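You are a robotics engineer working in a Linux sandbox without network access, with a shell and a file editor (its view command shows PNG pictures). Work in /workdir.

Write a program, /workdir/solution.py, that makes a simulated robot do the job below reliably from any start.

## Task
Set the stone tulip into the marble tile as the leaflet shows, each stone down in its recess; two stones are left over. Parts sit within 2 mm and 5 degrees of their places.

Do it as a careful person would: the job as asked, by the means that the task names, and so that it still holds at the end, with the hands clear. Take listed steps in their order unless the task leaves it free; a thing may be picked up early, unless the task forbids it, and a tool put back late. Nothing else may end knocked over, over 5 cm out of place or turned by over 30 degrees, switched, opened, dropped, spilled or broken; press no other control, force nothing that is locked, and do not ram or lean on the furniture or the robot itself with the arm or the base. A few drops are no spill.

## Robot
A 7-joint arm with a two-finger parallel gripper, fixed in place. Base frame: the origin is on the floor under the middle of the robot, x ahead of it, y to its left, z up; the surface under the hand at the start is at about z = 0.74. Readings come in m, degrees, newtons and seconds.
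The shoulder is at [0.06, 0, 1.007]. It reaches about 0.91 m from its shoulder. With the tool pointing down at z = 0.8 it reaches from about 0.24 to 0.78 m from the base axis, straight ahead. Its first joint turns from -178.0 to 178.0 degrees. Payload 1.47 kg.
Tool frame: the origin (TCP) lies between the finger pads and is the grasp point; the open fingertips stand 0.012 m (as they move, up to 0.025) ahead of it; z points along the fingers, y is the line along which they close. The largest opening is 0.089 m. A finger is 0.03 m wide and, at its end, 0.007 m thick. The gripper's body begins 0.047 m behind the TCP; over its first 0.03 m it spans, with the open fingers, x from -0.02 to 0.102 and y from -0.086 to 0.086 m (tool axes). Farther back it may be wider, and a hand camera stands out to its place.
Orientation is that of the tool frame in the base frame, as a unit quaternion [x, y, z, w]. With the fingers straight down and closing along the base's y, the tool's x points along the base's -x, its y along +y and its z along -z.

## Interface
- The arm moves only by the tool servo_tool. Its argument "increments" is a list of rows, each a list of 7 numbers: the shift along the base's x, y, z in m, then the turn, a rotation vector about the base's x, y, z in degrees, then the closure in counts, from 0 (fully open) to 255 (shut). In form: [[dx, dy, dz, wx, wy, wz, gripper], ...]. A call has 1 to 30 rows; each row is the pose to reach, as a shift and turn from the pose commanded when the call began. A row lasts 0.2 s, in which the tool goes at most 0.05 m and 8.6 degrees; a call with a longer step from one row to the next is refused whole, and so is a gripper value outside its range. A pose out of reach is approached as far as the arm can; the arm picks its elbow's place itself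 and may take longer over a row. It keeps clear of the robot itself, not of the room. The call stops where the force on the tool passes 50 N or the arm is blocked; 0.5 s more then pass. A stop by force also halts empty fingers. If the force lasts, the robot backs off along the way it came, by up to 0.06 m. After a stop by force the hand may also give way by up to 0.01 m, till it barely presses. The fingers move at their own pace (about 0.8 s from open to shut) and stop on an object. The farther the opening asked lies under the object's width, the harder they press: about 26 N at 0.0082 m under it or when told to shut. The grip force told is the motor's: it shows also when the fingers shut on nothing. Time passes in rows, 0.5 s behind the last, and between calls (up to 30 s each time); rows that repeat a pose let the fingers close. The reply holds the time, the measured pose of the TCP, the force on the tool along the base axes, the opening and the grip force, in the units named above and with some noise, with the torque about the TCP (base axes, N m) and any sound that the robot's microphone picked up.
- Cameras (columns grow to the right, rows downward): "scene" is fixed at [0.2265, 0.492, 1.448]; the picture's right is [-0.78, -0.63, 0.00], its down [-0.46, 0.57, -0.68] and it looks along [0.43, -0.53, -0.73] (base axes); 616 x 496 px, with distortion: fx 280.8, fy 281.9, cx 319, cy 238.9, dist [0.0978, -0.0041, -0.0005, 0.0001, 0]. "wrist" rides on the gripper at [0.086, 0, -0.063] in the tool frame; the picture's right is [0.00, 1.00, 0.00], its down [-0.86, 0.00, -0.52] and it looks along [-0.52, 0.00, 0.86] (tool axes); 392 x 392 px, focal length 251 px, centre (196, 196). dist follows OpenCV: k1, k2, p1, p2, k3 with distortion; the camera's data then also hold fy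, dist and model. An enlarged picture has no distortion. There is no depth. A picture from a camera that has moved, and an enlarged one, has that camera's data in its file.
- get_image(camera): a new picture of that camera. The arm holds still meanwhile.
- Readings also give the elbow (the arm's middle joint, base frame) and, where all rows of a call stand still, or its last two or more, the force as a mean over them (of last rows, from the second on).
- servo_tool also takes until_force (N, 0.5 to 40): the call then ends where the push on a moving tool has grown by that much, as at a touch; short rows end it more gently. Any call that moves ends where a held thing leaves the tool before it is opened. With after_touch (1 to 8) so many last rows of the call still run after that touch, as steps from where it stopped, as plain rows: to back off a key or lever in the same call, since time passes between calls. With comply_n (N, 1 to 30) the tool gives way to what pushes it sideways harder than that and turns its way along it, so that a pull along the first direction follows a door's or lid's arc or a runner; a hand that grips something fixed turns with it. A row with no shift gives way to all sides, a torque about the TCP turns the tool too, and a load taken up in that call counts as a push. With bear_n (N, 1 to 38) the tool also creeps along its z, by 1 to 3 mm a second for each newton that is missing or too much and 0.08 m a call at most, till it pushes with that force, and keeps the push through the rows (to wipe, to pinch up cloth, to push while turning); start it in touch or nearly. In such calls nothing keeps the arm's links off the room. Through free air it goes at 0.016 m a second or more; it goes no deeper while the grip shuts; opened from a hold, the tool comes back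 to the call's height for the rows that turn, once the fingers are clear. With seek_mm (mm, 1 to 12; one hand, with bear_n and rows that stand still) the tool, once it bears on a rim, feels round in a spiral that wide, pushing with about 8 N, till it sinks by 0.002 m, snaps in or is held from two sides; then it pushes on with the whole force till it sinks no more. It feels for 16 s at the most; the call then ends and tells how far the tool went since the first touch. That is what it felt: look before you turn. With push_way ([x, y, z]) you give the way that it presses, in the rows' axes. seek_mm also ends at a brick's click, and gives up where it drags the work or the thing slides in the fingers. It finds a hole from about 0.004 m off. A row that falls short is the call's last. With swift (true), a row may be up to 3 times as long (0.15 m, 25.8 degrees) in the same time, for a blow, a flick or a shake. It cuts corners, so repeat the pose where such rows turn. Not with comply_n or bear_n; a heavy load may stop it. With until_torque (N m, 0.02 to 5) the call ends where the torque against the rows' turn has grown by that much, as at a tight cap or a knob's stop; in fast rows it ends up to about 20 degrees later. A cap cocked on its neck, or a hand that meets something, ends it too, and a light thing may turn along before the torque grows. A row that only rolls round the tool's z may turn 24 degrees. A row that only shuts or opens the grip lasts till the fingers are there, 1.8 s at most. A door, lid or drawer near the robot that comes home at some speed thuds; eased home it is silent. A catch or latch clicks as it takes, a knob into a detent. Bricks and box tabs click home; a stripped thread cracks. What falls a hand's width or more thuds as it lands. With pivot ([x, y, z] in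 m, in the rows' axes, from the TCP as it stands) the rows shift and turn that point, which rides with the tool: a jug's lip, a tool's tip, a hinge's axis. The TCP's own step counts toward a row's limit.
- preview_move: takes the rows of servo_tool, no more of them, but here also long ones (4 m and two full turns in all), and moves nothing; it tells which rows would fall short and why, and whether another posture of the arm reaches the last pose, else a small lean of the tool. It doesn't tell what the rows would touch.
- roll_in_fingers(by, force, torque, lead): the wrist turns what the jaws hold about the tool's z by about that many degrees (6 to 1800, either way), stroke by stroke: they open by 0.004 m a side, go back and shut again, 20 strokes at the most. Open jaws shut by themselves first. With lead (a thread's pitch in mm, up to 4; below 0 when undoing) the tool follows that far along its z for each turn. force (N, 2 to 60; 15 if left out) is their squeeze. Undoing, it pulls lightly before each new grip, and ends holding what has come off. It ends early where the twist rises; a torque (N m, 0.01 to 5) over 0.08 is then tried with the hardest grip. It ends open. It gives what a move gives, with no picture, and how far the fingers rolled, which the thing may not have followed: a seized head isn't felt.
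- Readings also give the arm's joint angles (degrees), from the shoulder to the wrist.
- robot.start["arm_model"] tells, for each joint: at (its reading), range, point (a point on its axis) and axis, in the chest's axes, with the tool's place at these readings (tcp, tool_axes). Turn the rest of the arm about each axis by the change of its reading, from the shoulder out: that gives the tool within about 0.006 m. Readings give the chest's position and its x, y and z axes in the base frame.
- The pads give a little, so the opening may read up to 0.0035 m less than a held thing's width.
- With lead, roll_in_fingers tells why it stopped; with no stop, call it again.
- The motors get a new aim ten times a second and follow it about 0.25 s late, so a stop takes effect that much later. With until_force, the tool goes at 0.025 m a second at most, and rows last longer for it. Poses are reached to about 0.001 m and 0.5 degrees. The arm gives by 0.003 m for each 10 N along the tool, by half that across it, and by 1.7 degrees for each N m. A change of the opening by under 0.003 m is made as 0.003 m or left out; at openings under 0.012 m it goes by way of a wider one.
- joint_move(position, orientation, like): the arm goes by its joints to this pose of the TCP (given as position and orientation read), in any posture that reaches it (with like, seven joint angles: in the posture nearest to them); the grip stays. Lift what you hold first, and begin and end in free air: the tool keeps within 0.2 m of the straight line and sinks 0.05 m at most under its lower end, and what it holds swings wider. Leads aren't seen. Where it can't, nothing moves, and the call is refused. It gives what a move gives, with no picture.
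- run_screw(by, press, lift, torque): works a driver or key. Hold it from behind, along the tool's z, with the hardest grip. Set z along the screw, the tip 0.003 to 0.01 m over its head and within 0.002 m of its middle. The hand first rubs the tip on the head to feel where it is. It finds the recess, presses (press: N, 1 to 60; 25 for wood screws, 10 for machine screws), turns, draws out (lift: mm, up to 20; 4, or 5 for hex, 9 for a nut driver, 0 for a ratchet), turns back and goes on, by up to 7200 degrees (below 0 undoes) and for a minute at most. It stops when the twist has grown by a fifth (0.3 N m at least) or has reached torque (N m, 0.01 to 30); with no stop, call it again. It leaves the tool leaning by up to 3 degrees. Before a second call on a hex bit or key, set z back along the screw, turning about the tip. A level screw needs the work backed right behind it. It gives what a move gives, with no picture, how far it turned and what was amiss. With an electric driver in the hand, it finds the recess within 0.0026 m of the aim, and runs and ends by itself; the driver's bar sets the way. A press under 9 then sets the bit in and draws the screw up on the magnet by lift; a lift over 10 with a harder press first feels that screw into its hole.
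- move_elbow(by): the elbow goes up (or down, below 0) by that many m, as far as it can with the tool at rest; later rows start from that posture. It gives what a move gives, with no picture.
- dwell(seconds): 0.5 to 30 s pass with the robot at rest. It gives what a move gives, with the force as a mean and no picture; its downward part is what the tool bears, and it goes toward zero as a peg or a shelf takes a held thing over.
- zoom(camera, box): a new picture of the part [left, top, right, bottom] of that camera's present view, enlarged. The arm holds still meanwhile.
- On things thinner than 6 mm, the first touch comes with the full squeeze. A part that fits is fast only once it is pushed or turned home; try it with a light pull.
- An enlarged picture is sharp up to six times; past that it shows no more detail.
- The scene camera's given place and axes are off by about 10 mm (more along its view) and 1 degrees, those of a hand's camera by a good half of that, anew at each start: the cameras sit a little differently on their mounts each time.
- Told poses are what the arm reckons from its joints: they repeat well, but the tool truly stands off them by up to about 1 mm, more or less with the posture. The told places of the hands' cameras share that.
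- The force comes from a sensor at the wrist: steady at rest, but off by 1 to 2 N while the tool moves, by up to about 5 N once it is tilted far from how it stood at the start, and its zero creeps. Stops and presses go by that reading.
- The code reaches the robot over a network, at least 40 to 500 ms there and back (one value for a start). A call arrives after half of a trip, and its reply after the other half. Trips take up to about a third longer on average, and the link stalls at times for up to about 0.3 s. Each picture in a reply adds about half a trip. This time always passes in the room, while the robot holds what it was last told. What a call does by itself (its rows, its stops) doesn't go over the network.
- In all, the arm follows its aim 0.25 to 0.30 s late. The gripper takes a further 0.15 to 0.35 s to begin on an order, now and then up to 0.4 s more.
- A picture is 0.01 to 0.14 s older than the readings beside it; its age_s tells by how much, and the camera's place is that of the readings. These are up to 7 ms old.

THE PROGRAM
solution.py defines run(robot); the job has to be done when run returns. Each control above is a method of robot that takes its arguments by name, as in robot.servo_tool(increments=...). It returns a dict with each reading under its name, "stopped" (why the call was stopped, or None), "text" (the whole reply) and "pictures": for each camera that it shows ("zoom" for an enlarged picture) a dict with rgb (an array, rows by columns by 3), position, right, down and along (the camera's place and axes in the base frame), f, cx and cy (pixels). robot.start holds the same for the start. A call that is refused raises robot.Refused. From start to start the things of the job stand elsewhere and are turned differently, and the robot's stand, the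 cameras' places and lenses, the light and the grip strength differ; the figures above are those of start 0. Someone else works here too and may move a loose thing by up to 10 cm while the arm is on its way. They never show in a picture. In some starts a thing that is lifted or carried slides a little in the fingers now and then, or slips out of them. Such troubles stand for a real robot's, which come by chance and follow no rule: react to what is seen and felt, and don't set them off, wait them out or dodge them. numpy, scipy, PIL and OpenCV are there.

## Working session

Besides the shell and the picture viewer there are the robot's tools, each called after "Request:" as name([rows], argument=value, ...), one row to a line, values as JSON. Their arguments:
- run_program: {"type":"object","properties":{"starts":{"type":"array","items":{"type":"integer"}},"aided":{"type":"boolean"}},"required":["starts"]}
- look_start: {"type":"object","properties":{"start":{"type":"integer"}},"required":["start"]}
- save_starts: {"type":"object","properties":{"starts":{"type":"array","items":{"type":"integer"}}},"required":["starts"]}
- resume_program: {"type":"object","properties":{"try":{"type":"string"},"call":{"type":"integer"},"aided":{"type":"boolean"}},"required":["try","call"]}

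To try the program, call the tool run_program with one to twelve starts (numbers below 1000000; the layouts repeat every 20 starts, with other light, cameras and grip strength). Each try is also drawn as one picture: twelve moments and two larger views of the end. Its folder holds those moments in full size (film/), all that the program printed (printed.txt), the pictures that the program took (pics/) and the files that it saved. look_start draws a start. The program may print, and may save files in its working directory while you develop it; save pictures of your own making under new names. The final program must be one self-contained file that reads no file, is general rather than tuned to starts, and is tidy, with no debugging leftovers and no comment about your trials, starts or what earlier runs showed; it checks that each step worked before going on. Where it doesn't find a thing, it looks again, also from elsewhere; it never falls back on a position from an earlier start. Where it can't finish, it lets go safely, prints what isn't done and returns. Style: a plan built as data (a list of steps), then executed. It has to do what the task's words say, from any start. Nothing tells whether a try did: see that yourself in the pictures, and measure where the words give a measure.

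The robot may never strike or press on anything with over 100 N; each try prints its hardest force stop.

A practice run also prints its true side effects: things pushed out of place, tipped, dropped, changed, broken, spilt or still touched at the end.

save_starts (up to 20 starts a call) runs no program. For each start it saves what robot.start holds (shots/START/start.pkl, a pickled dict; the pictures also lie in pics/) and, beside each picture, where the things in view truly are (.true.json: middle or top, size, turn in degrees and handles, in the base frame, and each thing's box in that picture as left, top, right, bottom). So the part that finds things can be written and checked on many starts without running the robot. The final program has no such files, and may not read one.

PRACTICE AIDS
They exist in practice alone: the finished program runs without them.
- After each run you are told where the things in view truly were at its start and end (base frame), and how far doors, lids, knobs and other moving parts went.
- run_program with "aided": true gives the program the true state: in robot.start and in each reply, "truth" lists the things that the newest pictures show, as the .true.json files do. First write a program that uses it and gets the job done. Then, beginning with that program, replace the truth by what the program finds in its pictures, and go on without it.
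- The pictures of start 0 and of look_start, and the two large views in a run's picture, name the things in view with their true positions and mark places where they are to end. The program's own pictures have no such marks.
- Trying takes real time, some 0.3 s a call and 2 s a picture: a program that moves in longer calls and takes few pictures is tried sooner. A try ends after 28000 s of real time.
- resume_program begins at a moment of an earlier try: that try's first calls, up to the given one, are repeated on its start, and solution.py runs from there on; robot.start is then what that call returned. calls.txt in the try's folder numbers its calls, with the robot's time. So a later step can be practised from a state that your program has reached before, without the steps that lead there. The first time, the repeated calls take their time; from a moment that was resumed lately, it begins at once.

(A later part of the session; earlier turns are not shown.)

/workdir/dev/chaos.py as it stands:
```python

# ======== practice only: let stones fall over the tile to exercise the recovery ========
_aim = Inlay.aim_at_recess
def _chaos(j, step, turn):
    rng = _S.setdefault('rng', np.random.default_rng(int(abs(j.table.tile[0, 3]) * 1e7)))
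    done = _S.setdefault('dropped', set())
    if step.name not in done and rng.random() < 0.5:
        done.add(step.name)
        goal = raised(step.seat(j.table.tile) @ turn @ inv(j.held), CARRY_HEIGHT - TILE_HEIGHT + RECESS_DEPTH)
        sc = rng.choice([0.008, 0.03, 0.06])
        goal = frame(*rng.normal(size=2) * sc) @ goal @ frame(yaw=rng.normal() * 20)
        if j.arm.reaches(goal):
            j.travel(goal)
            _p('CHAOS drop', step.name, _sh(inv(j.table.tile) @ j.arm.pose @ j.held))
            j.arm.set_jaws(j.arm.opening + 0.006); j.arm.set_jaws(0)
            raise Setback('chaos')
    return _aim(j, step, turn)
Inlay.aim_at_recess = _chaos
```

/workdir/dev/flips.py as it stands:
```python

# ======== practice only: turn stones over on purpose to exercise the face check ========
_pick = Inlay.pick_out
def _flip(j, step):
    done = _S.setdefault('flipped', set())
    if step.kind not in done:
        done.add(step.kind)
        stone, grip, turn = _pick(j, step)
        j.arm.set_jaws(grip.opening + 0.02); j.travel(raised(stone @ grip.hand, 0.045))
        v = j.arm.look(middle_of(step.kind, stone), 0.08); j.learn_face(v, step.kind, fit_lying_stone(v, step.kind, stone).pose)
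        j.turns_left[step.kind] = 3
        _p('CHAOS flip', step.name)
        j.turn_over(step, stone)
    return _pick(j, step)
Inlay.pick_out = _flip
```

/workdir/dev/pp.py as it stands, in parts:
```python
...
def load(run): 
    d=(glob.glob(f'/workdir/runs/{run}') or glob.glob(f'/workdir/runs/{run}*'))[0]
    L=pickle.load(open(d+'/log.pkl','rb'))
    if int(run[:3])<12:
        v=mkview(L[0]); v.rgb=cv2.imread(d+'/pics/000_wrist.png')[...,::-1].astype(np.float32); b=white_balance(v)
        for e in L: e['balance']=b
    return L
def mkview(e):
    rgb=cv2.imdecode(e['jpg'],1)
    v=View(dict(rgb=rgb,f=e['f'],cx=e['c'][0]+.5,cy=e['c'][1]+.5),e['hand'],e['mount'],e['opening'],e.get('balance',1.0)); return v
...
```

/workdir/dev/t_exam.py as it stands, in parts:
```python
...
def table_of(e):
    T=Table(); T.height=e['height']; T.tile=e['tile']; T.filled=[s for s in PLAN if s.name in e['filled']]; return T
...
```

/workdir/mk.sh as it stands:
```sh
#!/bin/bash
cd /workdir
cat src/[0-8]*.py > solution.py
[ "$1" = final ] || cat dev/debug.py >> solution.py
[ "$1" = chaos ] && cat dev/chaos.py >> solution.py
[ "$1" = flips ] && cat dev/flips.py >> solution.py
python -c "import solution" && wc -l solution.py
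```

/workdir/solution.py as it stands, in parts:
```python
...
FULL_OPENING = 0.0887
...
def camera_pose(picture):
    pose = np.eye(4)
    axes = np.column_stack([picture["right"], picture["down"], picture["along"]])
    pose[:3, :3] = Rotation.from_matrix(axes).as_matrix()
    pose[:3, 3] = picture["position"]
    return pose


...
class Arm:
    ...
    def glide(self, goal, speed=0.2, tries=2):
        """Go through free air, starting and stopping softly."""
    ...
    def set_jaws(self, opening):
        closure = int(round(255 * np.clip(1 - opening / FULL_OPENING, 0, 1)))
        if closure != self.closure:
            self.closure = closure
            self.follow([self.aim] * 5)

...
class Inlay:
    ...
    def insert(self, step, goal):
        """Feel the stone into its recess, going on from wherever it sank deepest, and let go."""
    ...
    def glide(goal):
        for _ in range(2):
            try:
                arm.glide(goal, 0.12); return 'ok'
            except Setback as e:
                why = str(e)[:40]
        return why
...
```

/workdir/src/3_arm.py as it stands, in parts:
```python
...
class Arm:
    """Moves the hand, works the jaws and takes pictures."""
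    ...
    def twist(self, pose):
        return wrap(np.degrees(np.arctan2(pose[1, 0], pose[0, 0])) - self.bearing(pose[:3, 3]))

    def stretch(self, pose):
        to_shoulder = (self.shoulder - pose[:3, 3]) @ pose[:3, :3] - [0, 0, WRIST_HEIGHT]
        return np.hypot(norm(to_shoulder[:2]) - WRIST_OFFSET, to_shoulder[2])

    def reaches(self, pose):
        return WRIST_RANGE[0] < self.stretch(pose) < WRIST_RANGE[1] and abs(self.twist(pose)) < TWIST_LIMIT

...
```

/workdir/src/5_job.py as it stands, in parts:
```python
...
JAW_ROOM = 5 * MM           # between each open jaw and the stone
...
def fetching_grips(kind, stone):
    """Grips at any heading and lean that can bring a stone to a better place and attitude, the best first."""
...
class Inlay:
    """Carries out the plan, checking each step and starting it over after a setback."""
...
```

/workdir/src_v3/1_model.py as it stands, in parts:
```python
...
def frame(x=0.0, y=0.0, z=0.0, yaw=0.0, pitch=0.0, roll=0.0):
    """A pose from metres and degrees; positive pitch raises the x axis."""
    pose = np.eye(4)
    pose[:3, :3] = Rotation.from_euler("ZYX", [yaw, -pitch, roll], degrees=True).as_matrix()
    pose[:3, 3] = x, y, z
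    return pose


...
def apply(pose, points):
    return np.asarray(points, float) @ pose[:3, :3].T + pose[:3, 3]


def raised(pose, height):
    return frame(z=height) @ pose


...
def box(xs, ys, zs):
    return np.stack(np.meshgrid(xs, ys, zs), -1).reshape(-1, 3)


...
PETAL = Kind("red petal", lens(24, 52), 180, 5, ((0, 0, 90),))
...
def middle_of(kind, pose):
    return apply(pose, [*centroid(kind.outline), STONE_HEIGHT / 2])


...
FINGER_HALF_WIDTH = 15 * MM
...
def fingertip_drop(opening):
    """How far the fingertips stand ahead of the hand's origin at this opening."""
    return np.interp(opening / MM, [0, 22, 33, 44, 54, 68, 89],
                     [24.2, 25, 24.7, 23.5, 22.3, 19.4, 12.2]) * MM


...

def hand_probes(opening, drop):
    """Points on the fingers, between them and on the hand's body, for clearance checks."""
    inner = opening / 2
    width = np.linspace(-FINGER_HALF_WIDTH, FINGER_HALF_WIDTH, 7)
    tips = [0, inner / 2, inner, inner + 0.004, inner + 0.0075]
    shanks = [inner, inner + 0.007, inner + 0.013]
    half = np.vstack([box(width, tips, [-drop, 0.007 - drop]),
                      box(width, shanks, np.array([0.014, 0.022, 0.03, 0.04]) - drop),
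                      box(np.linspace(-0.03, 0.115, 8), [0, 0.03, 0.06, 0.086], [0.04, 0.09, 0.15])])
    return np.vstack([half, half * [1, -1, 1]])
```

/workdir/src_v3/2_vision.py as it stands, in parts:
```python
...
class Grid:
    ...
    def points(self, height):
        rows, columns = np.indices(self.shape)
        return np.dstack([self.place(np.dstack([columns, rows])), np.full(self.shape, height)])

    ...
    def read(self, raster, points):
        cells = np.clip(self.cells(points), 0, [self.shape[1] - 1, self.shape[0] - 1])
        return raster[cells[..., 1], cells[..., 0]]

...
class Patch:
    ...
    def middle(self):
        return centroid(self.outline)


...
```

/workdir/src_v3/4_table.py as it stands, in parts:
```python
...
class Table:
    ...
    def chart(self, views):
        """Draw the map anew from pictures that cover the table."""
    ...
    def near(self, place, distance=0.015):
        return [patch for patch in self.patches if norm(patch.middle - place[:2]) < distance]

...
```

```bash
cd /workdir && ./mk.sh >/dev/null && sed -n 1,40p dev/t_exam.py | cut -c1-200; cat > dev/t_far.py <<'EOF'
exec(open('/workdir/dev/t_exam.py').read().split("if __name__=='__main__':\n  sup")[0])
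L=load('025_start105')
ref=L[32]; T=table_of(ref); vs=[mkview(e) for e in L[:8]]
for v in vs: v.mount=ref['mount']
T.chart(vs)
arm=Arm.__new__(Arm); arm.shoulder=np.array([.06,0,1.007])
job=Inlay.__new__(Inlay); job.arm=arm; job.table=T; job.held=None
pts=T.grid.points(0)[...,:2]; lf=pts[(T.leaflet>0)&(T.leaflet<.01)]
print('leaflet foot', lf[lf[:,1].argmin()], lf[lf[:,1].argmax()])
for stone in (frame(.89275,.02548,T.height,18.77), frame(.922,.0438,T.height,122.8)):
    relief=T.relief(without=middle_of(PETAL,stone))
    print(T.height, [(p.kind.name,p.middle.round(3)) for p in T.near(stone[:2,3],.16)])
    n=0
    for g in fetching_grips(PETAL,stone):
        h=stone@g.hand
        r=arm.reaches(h) and arm.reaches(raised(h,.05))
        if r:
            pr=apply(h,hand_probes(g.width+2*JAW_ROOM,fingertip_drop(g.width))); bad=pr[:,2]<=T.grid.read(relief,pr)
            print('w %.0f pitch %d twist %.0f stretch %.3f'%(g.width*1e3,g.pitch,arm.twist(h),arm.stretch(h)),'CLEAR' if not bad.any() else pr[bad][0].round(3))
            n+=1
            if n>25: break
EOF
python dev/t_far.py
```

```text
exec(open('/workdir/dev/pp.py').read().split("if __name__")[0])
import time
K={k.name:k for k in KINDS}
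def table_of(e):
    T=Table(); T.height=e['height']; T.tile=e['tile']; T.filled=[s for s in PLAN if s.name in e['filled']]; return T
if __name__=='__main__':
  sup=[]; wrong=[]
  for run in sys.argv[1:]:
    L=load(run)
    for n,e in enumerate(L):
        if e['who']!='take' or e['fits'][0]['support']<.6: continue
        true=e['fits'][0]['pose']
        nx=[x for x in L[n:n+3] if x['who']=='fit_held']
        m=n-1
        if L[n+1]['who']!='fit_held': continue
        k=K[L[n+1]['kind']]
        while L[m]['who']=='examine':
            v=mkview(L[m]); T=table_of(L[m]); tgt=middle_of(k,true)+[.003,-.002,0]
            if abs(true[2,3]-T.height)>.003 or np.abs(v.project(tgt)-196).max()>60: break
            o=silhouette(v,k,tgt,T)
            if o is None: print(run,m,k.name,'no silhouette'); m-=1; continue
            c=centroid(v.on_plane(o,tgt[2])[:,:2]); f=search_lying_stone(v,k,c,T.height)
            err=norm(f.pose[:2,3]-true[:2,3])*1e3; sup.append(f.support)
            if f.support<.7 or err>1.6 or not shows_colour(v,k,f.pose): print(run,m,k.name,'c %.1f sup %.2f err %.1f'%(norm(c-middle_of(k,true)[:2])*1e3,f.support,err),shows_colour(v,k,f.pose))
            if k in (PETAL,): wrong.append([search_lying_stone(v,o,c,T.height).support for o in (TEARDROP,LEAF)])
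            m-=1
  print(len(sup),np.percentile(sup,[0,5,25,50]),np.array(wrong).T)
leaflet foot [0.79 0.13] [0.9  0.56]
0.7409983887297886 [('teal round', array([0.74, 0.04])), ('red petal', array([0.89, 0.02]))]
w 52 pitch 35 twist 18 stretch 0.639 [0.92 0.1  0.86]
w 52 pitch 40 twist 18 stretch 0.627 [0.93 0.1  0.87]
w 52 pitch 35 twist 13 stretch 0.637 [0.93 0.1  0.86]
w 52 pitch 35 twist 23 stretch 0.643 [0.92 0.1  0.86]
w 52 pitch 45 twist 18 stretch 0.617 [0.88 0.11 0.85]
w 52 pitch 40 twist 13 stretch 0.624 [0.94 0.1  0.87]
w 52 pitch 35 twist 18 stretch 0.639 [0.92 0.1  0.86]
w 52 pitch 40 twist 23 stretch 0.631 [0.92 0.1  0.87]
w 52 pitch 50 twist 18 stretch 0.609 [0.88 0.11 0.87]
w 52 pitch 35 twist 8 stretch 0.635 [0.95 0.1  0.87]
w 52 pitch 45 twist 13 stretch 0.614 [0.87 0.11 0.83]
w 52 pitch 40 twist 18 stretch 0.627 [0.93 0.1  0.88]
w 52 pitch 35 twist 13 stretch 0.636 [0.93 0.1  0.86]
w 52 pitch 45 twist 23 stretch 0.621 [0.87 0.11 0.85]
w 52 pitch 35 twist 18 stretch 0.635 [0.93 0.1  0.87]
w 52 pitch 55 twist 18 stretch 0.603 [0.87 0.11 0.87]
w 52 pitch 40 twist 8 stretch 0.622 [0.87 0.11 0.82]
w 52 pitch 50 twist 13 stretch 0.606 [0.88 0.11 0.85]
w 52 pitch 35 twist 23 stretch 0.643 [0.92 0.1  0.86]
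w 52 pitch 45 twist 18 stretch 0.616 [0.88 0.11 0.85]
w 52 pitch 40 twist 13 stretch 0.624 [0.94 0.1  0.88]
w 52 pitch 35 twist 18 stretch 0.639 [0.92 0.1  0.86]
w 52 pitch 50 twist 23 stretch 0.613 [0.88 0.11 0.87]
w 51 pitch 40 twist 28 stretch 0.636 [0.91 0.11 0.88]
w 52 pitch 40 twist 18 stretch 0.622 [0.92 0.1  0.87]
w 51 pitch 35 twist 3 stretch 0.634 [0.96 0.09 0.87]
0.7409983887297886 [('red petal', array([0.89, 0.02]))]
w 24 pitch 55 twist 27 stretch 0.638 [0.91 0.11 0.89]
w 24 pitch 50 twist 22 stretch 0.639 [0.92 0.11 0.87]
w 24 pitch 55 twist 22 stretch 0.633 [0.92 0.11 0.89]
w 24 pitch 55 twist 27 stretch 0.637 [0.91 0.11 0.89]
w 25 pitch 50 twist 17 stretch 0.635 [0.91 0.1  0.85]
w 24 pitch 50 twist 28 stretch 0.640 [0.91 0.1  0.87]
w 24 pitch 50 twist 22 stretch 0.639 [0.92 0.11 0.87]
w 24 pitch 55 twist 33 stretch 0.641 [0.88 0.12 0.87]
w 24 pitch 50 twist 27 stretch 0.643 [0.91 0.11 0.87]
w 24 pitch 45 twist 22 stretch 0.643 [0.91 0.1  0.85]
w 26 pitch 45 twist 12 stretch 0.641 [0.91 0.1  0.84]
w 25 pitch 55 twist 17 stretch 0.629 [0.91 0.1  0.87]
w 24 pitch 55 twist 28 stretch 0.634 [0.91 0.1  0.89]
w 24 pitch 55 twist 22 stretch 0.632 [0.92 0.11 0.89]
w 25 pitch 45 twist 17 stretch 0.643 [0.92 0.11 0.85]
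w 24 pitch 55 twist 33 stretch 0.643 [0.91 0.1  0.89]
w 24 pitch 55 twist 27 stretch 0.637 [0.91 0.11 0.89]
w 24 pitch 50 twist 22 stretch 0.635 [0.91 0.1  0.87]
w 26 pitch 50 twist 12 stretch 0.633 [0.91 0.1  0.85]
w 25 pitch 50 twist 17 stretch 0.635 [0.91 0.1  0.86]
w 24 pitch 50 twist 28 stretch 0.640 [0.91 0.1  0.87]
w 24 pitch 50 twist 22 stretch 0.638 [0.92 0.11 0.87]
w 24 pitch 55 twist 23 stretch 0.628 [0.91 0.1  0.89]
w 27 pitch 45 twist 7 stretch 0.639 [0.91 0.1  0.84]
w 26 pitch 55 twist 12 stretch 0.627 [0.92 0.1  0.87]
w 25 pitch 45 twist 17 stretch 0.639 [0.91 0.1  0.85]
```

```bash
cd /workdir && ls runs/025_start105/film; grep -h -A4 "FETCH r 0.8[3-9]" runs/0*_start{5,25,45}/printed.txt | grep "GRIP\|took\|Setback" | cut -c1-150; python - <<'EOF'
import cv2,glob,numpy as np
ims=[]
for r in ('025_start105','025_start109','025_start102'):
    for f in sorted(glob.glob(f'/workdir/runs/{r}/film/*')):
        im=cv2.imread(f)
        if im is not None: ims.append((f,im))
print([(f.split('/')[-1],i.shape) for f,i in ims[:16]])
EOF
```

```text
00_0s.png
01_26s.png
02_71s.png
03_97s.png
04_130s.png
05_195s.png
06_246s.png
07_352s.png
08_441s.png
09_545s.png
10_749s.png
11_812s.png
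Setback: the red petal stone can't be reached.
Setback: the red petal stone can't be reached.
Setback: the red petal stone can't be reached.
Setback: the red petal stone can't be reached.
Setback: the red petal stone can't be reached.
Setback: the red petal stone can't be reached.
Setback: the red petal stone can't be reached.
Setback: the red petal stone can't be reached.
[ 291.3]  took w 0.024 of 0.0477 grip [-7.18 -3.58 28.3  26.35 49.99  0.05] pitch 50 r 0.833 q [-23.4, 90.6, 60.6, 38.2, -21.1, 35.8, -62.3]
[ 384.6]  took w 0.0248 of 0.0477 grip [-7.18 -3.54 28.3  26.12 49.98  0.04] pitch 50 r 0.833 q [-23.6, 91.0, 62.0, 37.9, -22.5, 36.4, -61.9]
[ 405.7]  took w 0.0226 of 0.0261 grip [   4.76   13.59   36.08 -109.35   49.96    0.03] pitch 50 r 0.840 q [-24.0, 90.7, 63.3, 38.6, -25.0, 36.5, -60
[('00_0s.png', (400, 640, 3)), ('01_26s.png', (400, 640, 3)), ('02_71s.png', (400, 640, 3)), ('03_97s.png', (400, 640, 3)), ('04_130s.png', (400, 640, 3)), ('05_195s.png', (400, 640, 3)), ('06_246s.png', (400, 640, 3)), ('07_352s.png', (400, 640, 3)), ('08_441s.png', (400, 640, 3)), ('09_545s.png', (400, 640, 3)), ('10_749s.png', (400, 640, 3)), ('11_812s.png', (400, 640, 3)), ('00_0s.png', (400, 640, 3)), ('01_42s.png', (400, 640, 3)), ('02_100s.png', (400, 640, 3)), ('03_149s.png', (400, 640, 3))]grep: runs/0*_start45/printed.txt: No such file or directory
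```

```bash
cd /workdir && python - <<'EOF'
import cv2,glob,numpy as np
fs=sorted(glob.glob('/workdir/runs/025_start105/film/*'))
ims=[cv2.resize(cv2.imread(fs[i])[0:230,250:560],None,fx=2,fy=2,interpolation=cv2.INTER_CUBIC) for i in (0,1,2,5,8,11)]
cv2.imwrite('v/hand.png',np.vstack([np.hstack(ims[:2]),np.hstack(ims[2:4]),np.hstack(ims[4:])]))
EOF
for r in runs/0*_start{5,25}; do echo $r; grep -h -A4 "FETCH r 0.8[3-9]" $r/printed.txt | grep "GRIP\|took\|Setback" | cut -c1-110; done
```

```text
runs/007_start5
Setback: the red petal stone can't be reached.
Setback: the red petal stone can't be reached.
Setback: the red petal stone can't be reached.
Setback: the red petal stone can't be reached.
Setback: the red petal stone can't be reached.
Setback: the red petal stone can't be reached.
Setback: the red petal stone can't be reached.
Setback: the red petal stone can't be reached.
runs/008_start5
[ 291.3]  took w 0.024 of 0.0477 grip [-7.18 -3.58 28.3  26.35 49.99  0.05] pitch 50 r 0.833 q [-23.4, 90.6, 6
runs/012_start25
[ 384.6]  took w 0.0248 of 0.0477 grip [-7.18 -3.54 28.3  26.12 49.98  0.04] pitch 50 r 0.833 q [-23.6, 91.0, 
[ 405.7]  took w 0.0226 of 0.0261 grip [   4.76   13.59   36.08 -109.35   49.96    0.03] pitch 50 r 0.840 q [-
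```

View /workdir/v/hand.png

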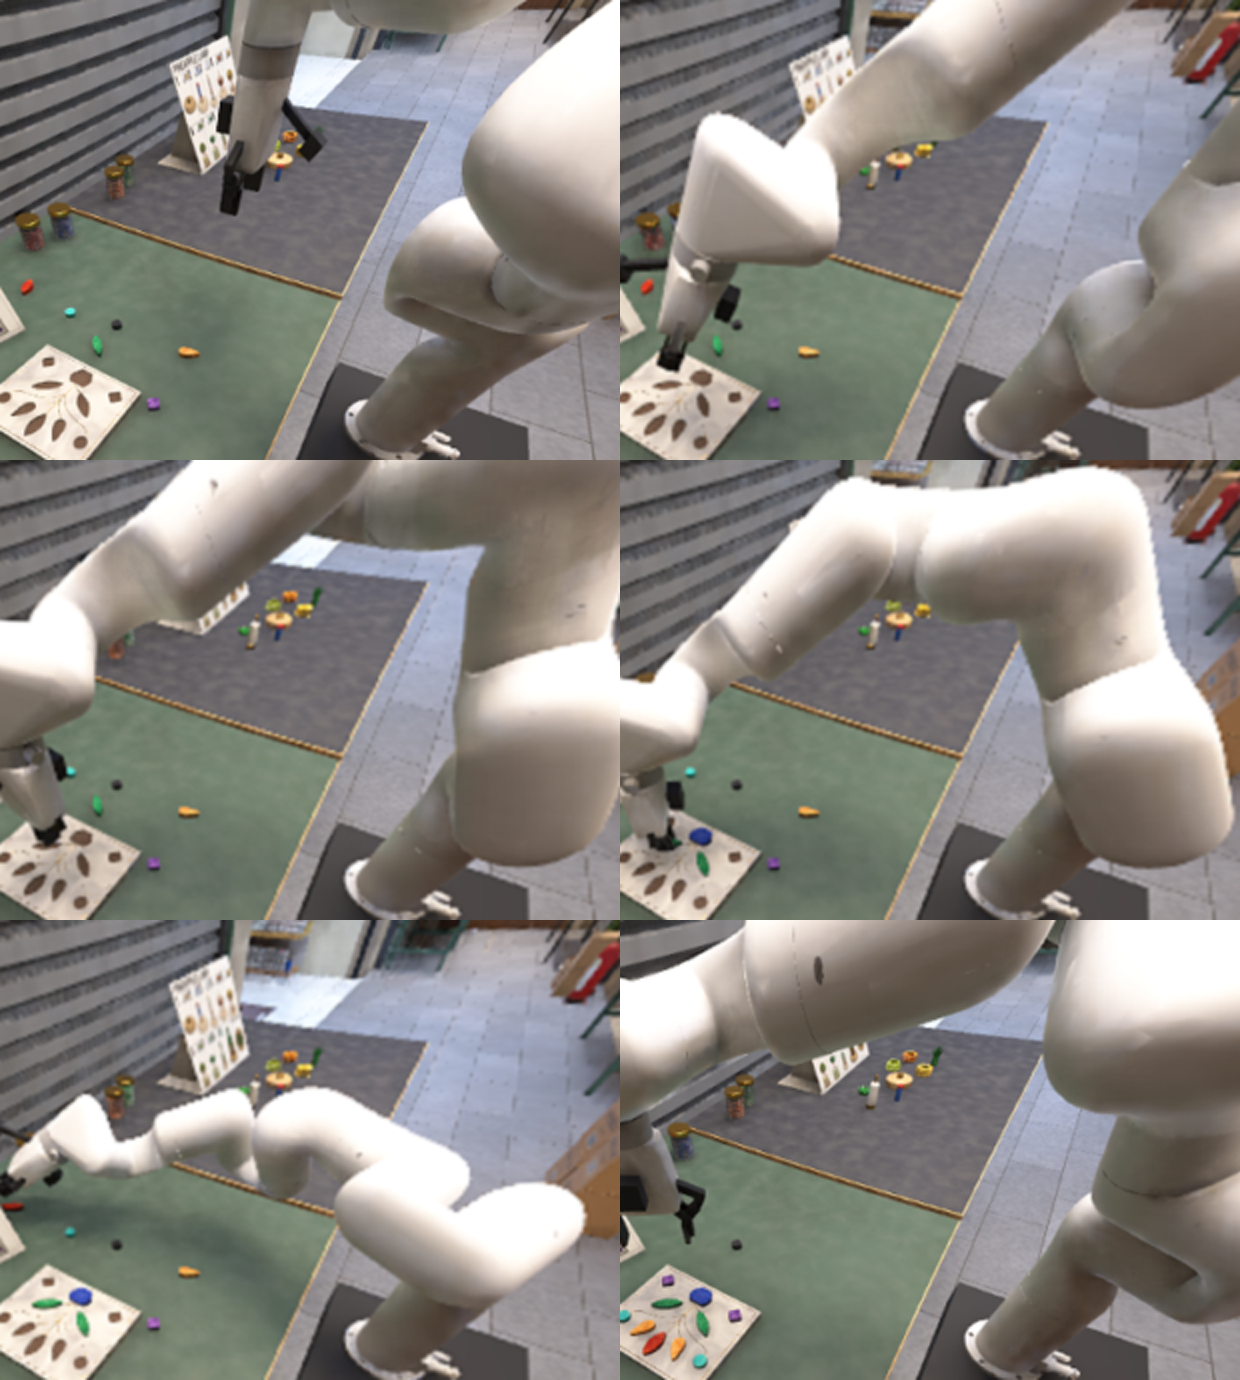

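```bash
cd /workdir && cat src/[0-8]*.py > solution.py && cat >> solution.py <<'EOF'

def run(robot):
    import pickle
    arm = Arm.__new__(Arm)
    arm.robot = robot; arm.reading = robot.start; arm.aim = arm.pose; arm.closure = 0
    arm.shoulder = np.array([0.06, 0, 1.007])
    cam = robot.get_image(camera="scene")["pictures"]["scene"]
    print(cam['position'], cam['along'])
    out = []
    place = np.array([0.5, 0.15, 1.0])
    to = np.array(cam['position']) - place
    head = np.degrees(np.arctan2(to[1], to[0]))
    for yaw, pitch, opening in ((head, 35, FULL_OPENING), (head, 35, 0.035), (head - 90, 0, 0.035)):
        arm.glide(frame(*place, yaw, pitch), tries=4)
        arm.set_jaws(opening)
        local = apply(inv(camera_pose(cam)), apply(arm.pose, [0.02, 0, 0.09]))
        u, v = cam['f'] * local[:2] / local[2] + [cam['cx'], cam['cy']]
        r = int(cam['f'] * 0.17 / local[2])
        z = robot.zoom(camera="scene", box=[max(0, int(u) - r), max(0, int(v) - r), int(u) + r, int(v) + r])['pictures']['zoom']
        out.append((z, arm.pose, arm.opening))
    pickle.dump(out, open('hand.pkl', 'wb'))
EOF
sed -n 14,18p runs/025_start100/calls.txt
```

```text
14 16.7 s get_image
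15 19.0 s joint_move
16 19.3 s get_image
17 21.1 s joint_move
18 27.4 s servo_tool
```

Request:
resume_program(try="025_start100", call=17)

```text
start 100: the program ran to its end; ended at 40 s after 9 calls; force stops 0; side effects: none; picture: runs/031_start100/film.png
truly, at the start (base frame, m): marble tile middle [0.625, 0.242, 0.749], turned -87.0 degrees; blue vase stone middle [0.45, 0.326, 0.746], turned 45.0 degrees; green leaf stone middle [0.622, 0.026, 0.746], turned 75.0 degrees; green leaf stone middle [0.624, 0.572, 0.746], turned -146.0 degrees; red petal stone middle [0.734, -0.088, 0.746], turned -20.0 degrees; orange teardrop stone middle [0.731, 0.431, 0.747], turned 129.0 degrees; orange teardrop stone middle [0.413, 0.019, 0.747], turned -14.0 degrees; teal round stone middle [0.681, -0.039, 0.746], turned 118.0 degrees; teal round stone middle [0.576, 0.498, 0.746], turned -105.0 degrees; purple square stone middle [0.556, 0.444, 0.746], turned 82.0 degrees; purple square stone middle [0.574, -0.028, 0.746], turned 172.0 degrees
truly, at the end (base frame, m): marble tile middle [0.625, 0.242, 0.749], turned -87.0 degrees; blue vase stone middle [0.45, 0.326, 0.746], turned 45.0 degrees; green leaf stone middle [0.622, 0.026, 0.746], turned 75.0 degrees; green leaf stone middle [0.624, 0.572, 0.746], turned -146.0 degrees; red petal stone middle [0.734, -0.088, 0.746], turned -20.0 degrees; orange teardrop stone middle [0.731, 0.431, 0.747], turned 129.0 degrees; orange teardrop stone middle [0.413, 0.019, 0.747], turned -14.0 degrees; teal round stone middle [0.681, -0.039, 0.746], turned 118.0 degrees; teal round stone middle [0.576, 0.498, 0.746], turned -105.0 degrees; purple square stone middle [0.556, 0.444, 0.746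], turned 82.0 degrees; purple square stone middle [0.574, -0.028, 0.746], turned 172.0 degrees; black round stone middle [0.625, -0.03, 0.746], turned -90.0 degrees
[0.2267 0.6407 1.2892] [ 0.4435 -0.6167 -0.6504]
```

```bash
cd /workdir && cat > dev/t_hand.py <<'EOF'
import sys,pickle; sys.path.insert(0,'/workdir')
from solution import *
out=pickle.load(open('/workdir/runs/031_start100/hand.pkl','rb')); ims=[]
for z,hand,op in out:
    im=cv2.resize(z['rgb'][...,::-1].copy(),(620,620)); k=620/z['rgb'].shape[0]
    pr=hand_probes(op,fingertip_drop(op)); loc=apply(inv(camera_pose(z))@hand,pr)
    px=(z['f']*loc[:,:2]/loc[:,2:]+[z['cx'],z['cy']])*[620/z['rgb'].shape[1],k]
    for p,q in zip(px,pr): cv2.circle(im,tuple(int(a) for a in p),2,(0,0,255) if q[0]>.05 else (0,255,255),-1)
    ims.append(im)
cv2.imwrite('/workdir/v/hand.png',np.hstack(ims))
EOF
python dev/t_hand.py
```

```text
(no output)
```

View /workdir/v/hand.png

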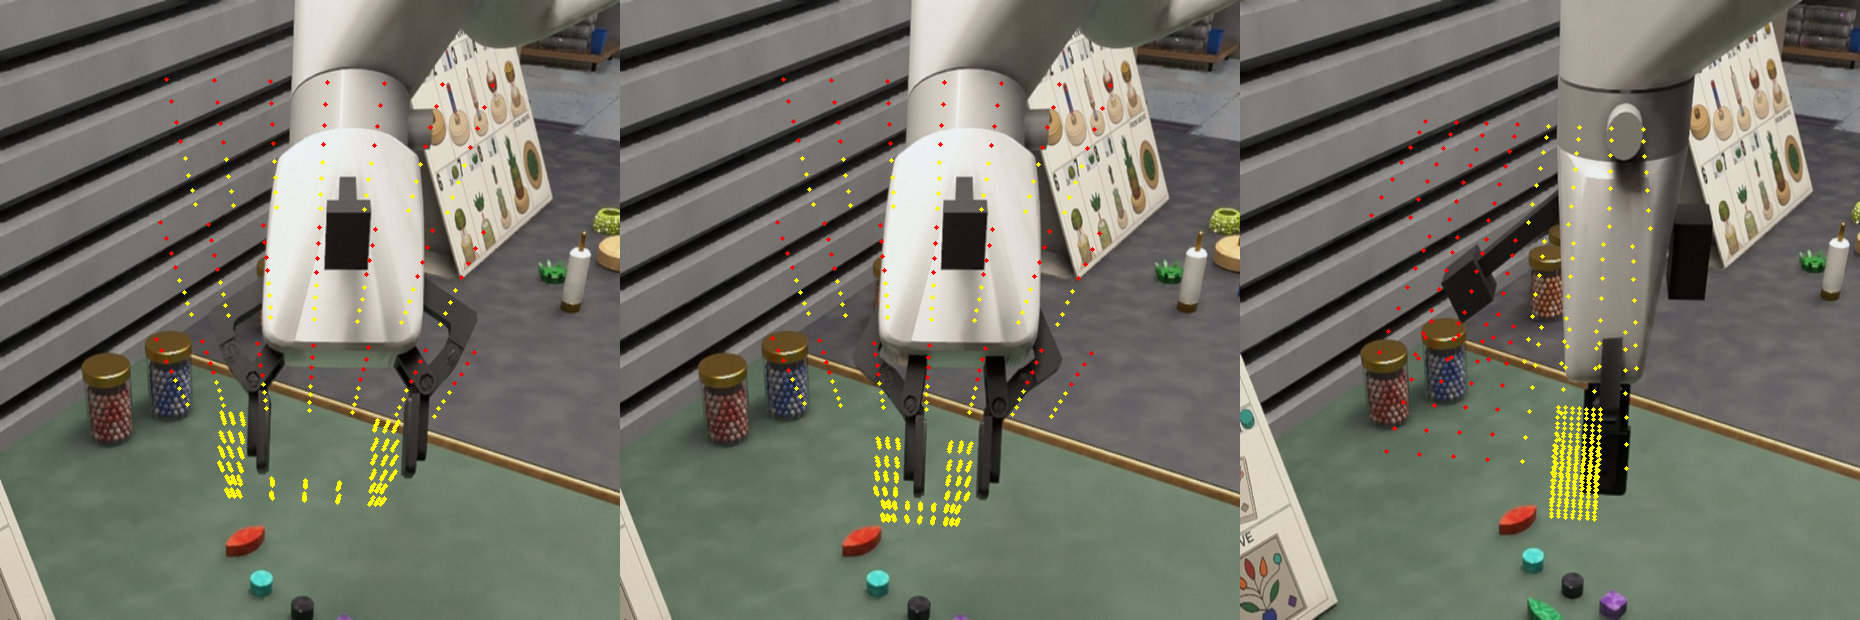

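```bash
cd /workdir && python - <<'EOF'
p='src/1_model.py'; s=open(p).read()
old=s[s.index('def hand_probes'):s.index('    return np.vstack([half, half * [1, -1, 1]])')]
new='''def hand_probes(opening, drop):
    """Points on the fingers, between them and round the rest of the hand, for clearance checks."""
    inner = opening / 2
    width = np.linspace(-FINGER_HALF_WIDTH, FINGER_HALF_WIDTH, 7)
    tips = box(width, [0, inner / 2, inner, inner + 0.004, inner + 0.0075], [-drop, 0.007 - drop])
    shanks = box(width, [inner, inner + 0.007, inner + 0.013], np.array([0.014, 0.022, 0.03, 0.04]) - drop)
    links = box([-0.03, -0.01, 0.01, 0.03], [0, 0.03, 0.06, 0.086], [0.04, 0.08])
    body = box([-0.06, -0.01, 0.04], [0, 0.035, 0.07], [0.1, 0.15])
    camera = box(np.linspace(0.05, 0.115, 4), [0, 0.04], [0.04, 0.09, 0.15])
    half = np.vstack([tips, shanks, links, body, camera])
'''
open(p,'w').write(s.replace(old,new))
EOF
./mk.sh && sed -i 's/if n>25/if n>7/' dev/t_far.py && python dev/t_far.py
```

```text
1635 solution.py
leaflet foot [0.79 0.13] [0.9  0.56]
0.7409983887297886 [('teal round', array([0.74, 0.04])), ('red petal', array([0.89, 0.02]))]
w 52 pitch 35 twist 18 stretch 0.639 CLEAR
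w 52 pitch 40 twist 18 stretch 0.627 CLEAR
w 52 pitch 35 twist 13 stretch 0.637 CLEAR
w 52 pitch 35 twist 23 stretch 0.643 CLEAR
w 52 pitch 45 twist 18 stretch 0.617 CLEAR
w 52 pitch 40 twist 13 stretch 0.624 CLEAR
w 52 pitch 35 twist 18 stretch 0.639 CLEAR
w 52 pitch 40 twist 23 stretch 0.631 CLEAR
0.7409983887297886 [('red petal', array([0.89, 0.02]))]
w 24 pitch 55 twist 27 stretch 0.638 CLEAR
w 24 pitch 50 twist 22 stretch 0.639 [0.87 0.11 0.82]
w 24 pitch 55 twist 22 stretch 0.633 CLEAR
w 24 pitch 55 twist 27 stretch 0.637 CLEAR
w 25 pitch 50 twist 17 stretch 0.635 [0.86 0.11 0.8 ]
w 24 pitch 50 twist 28 stretch 0.640 CLEAR
w 24 pitch 50 twist 22 stretch 0.639 [0.87 0.11 0.82]
w 24 pitch 55 twist 33 stretch 0.641 CLEAR
```

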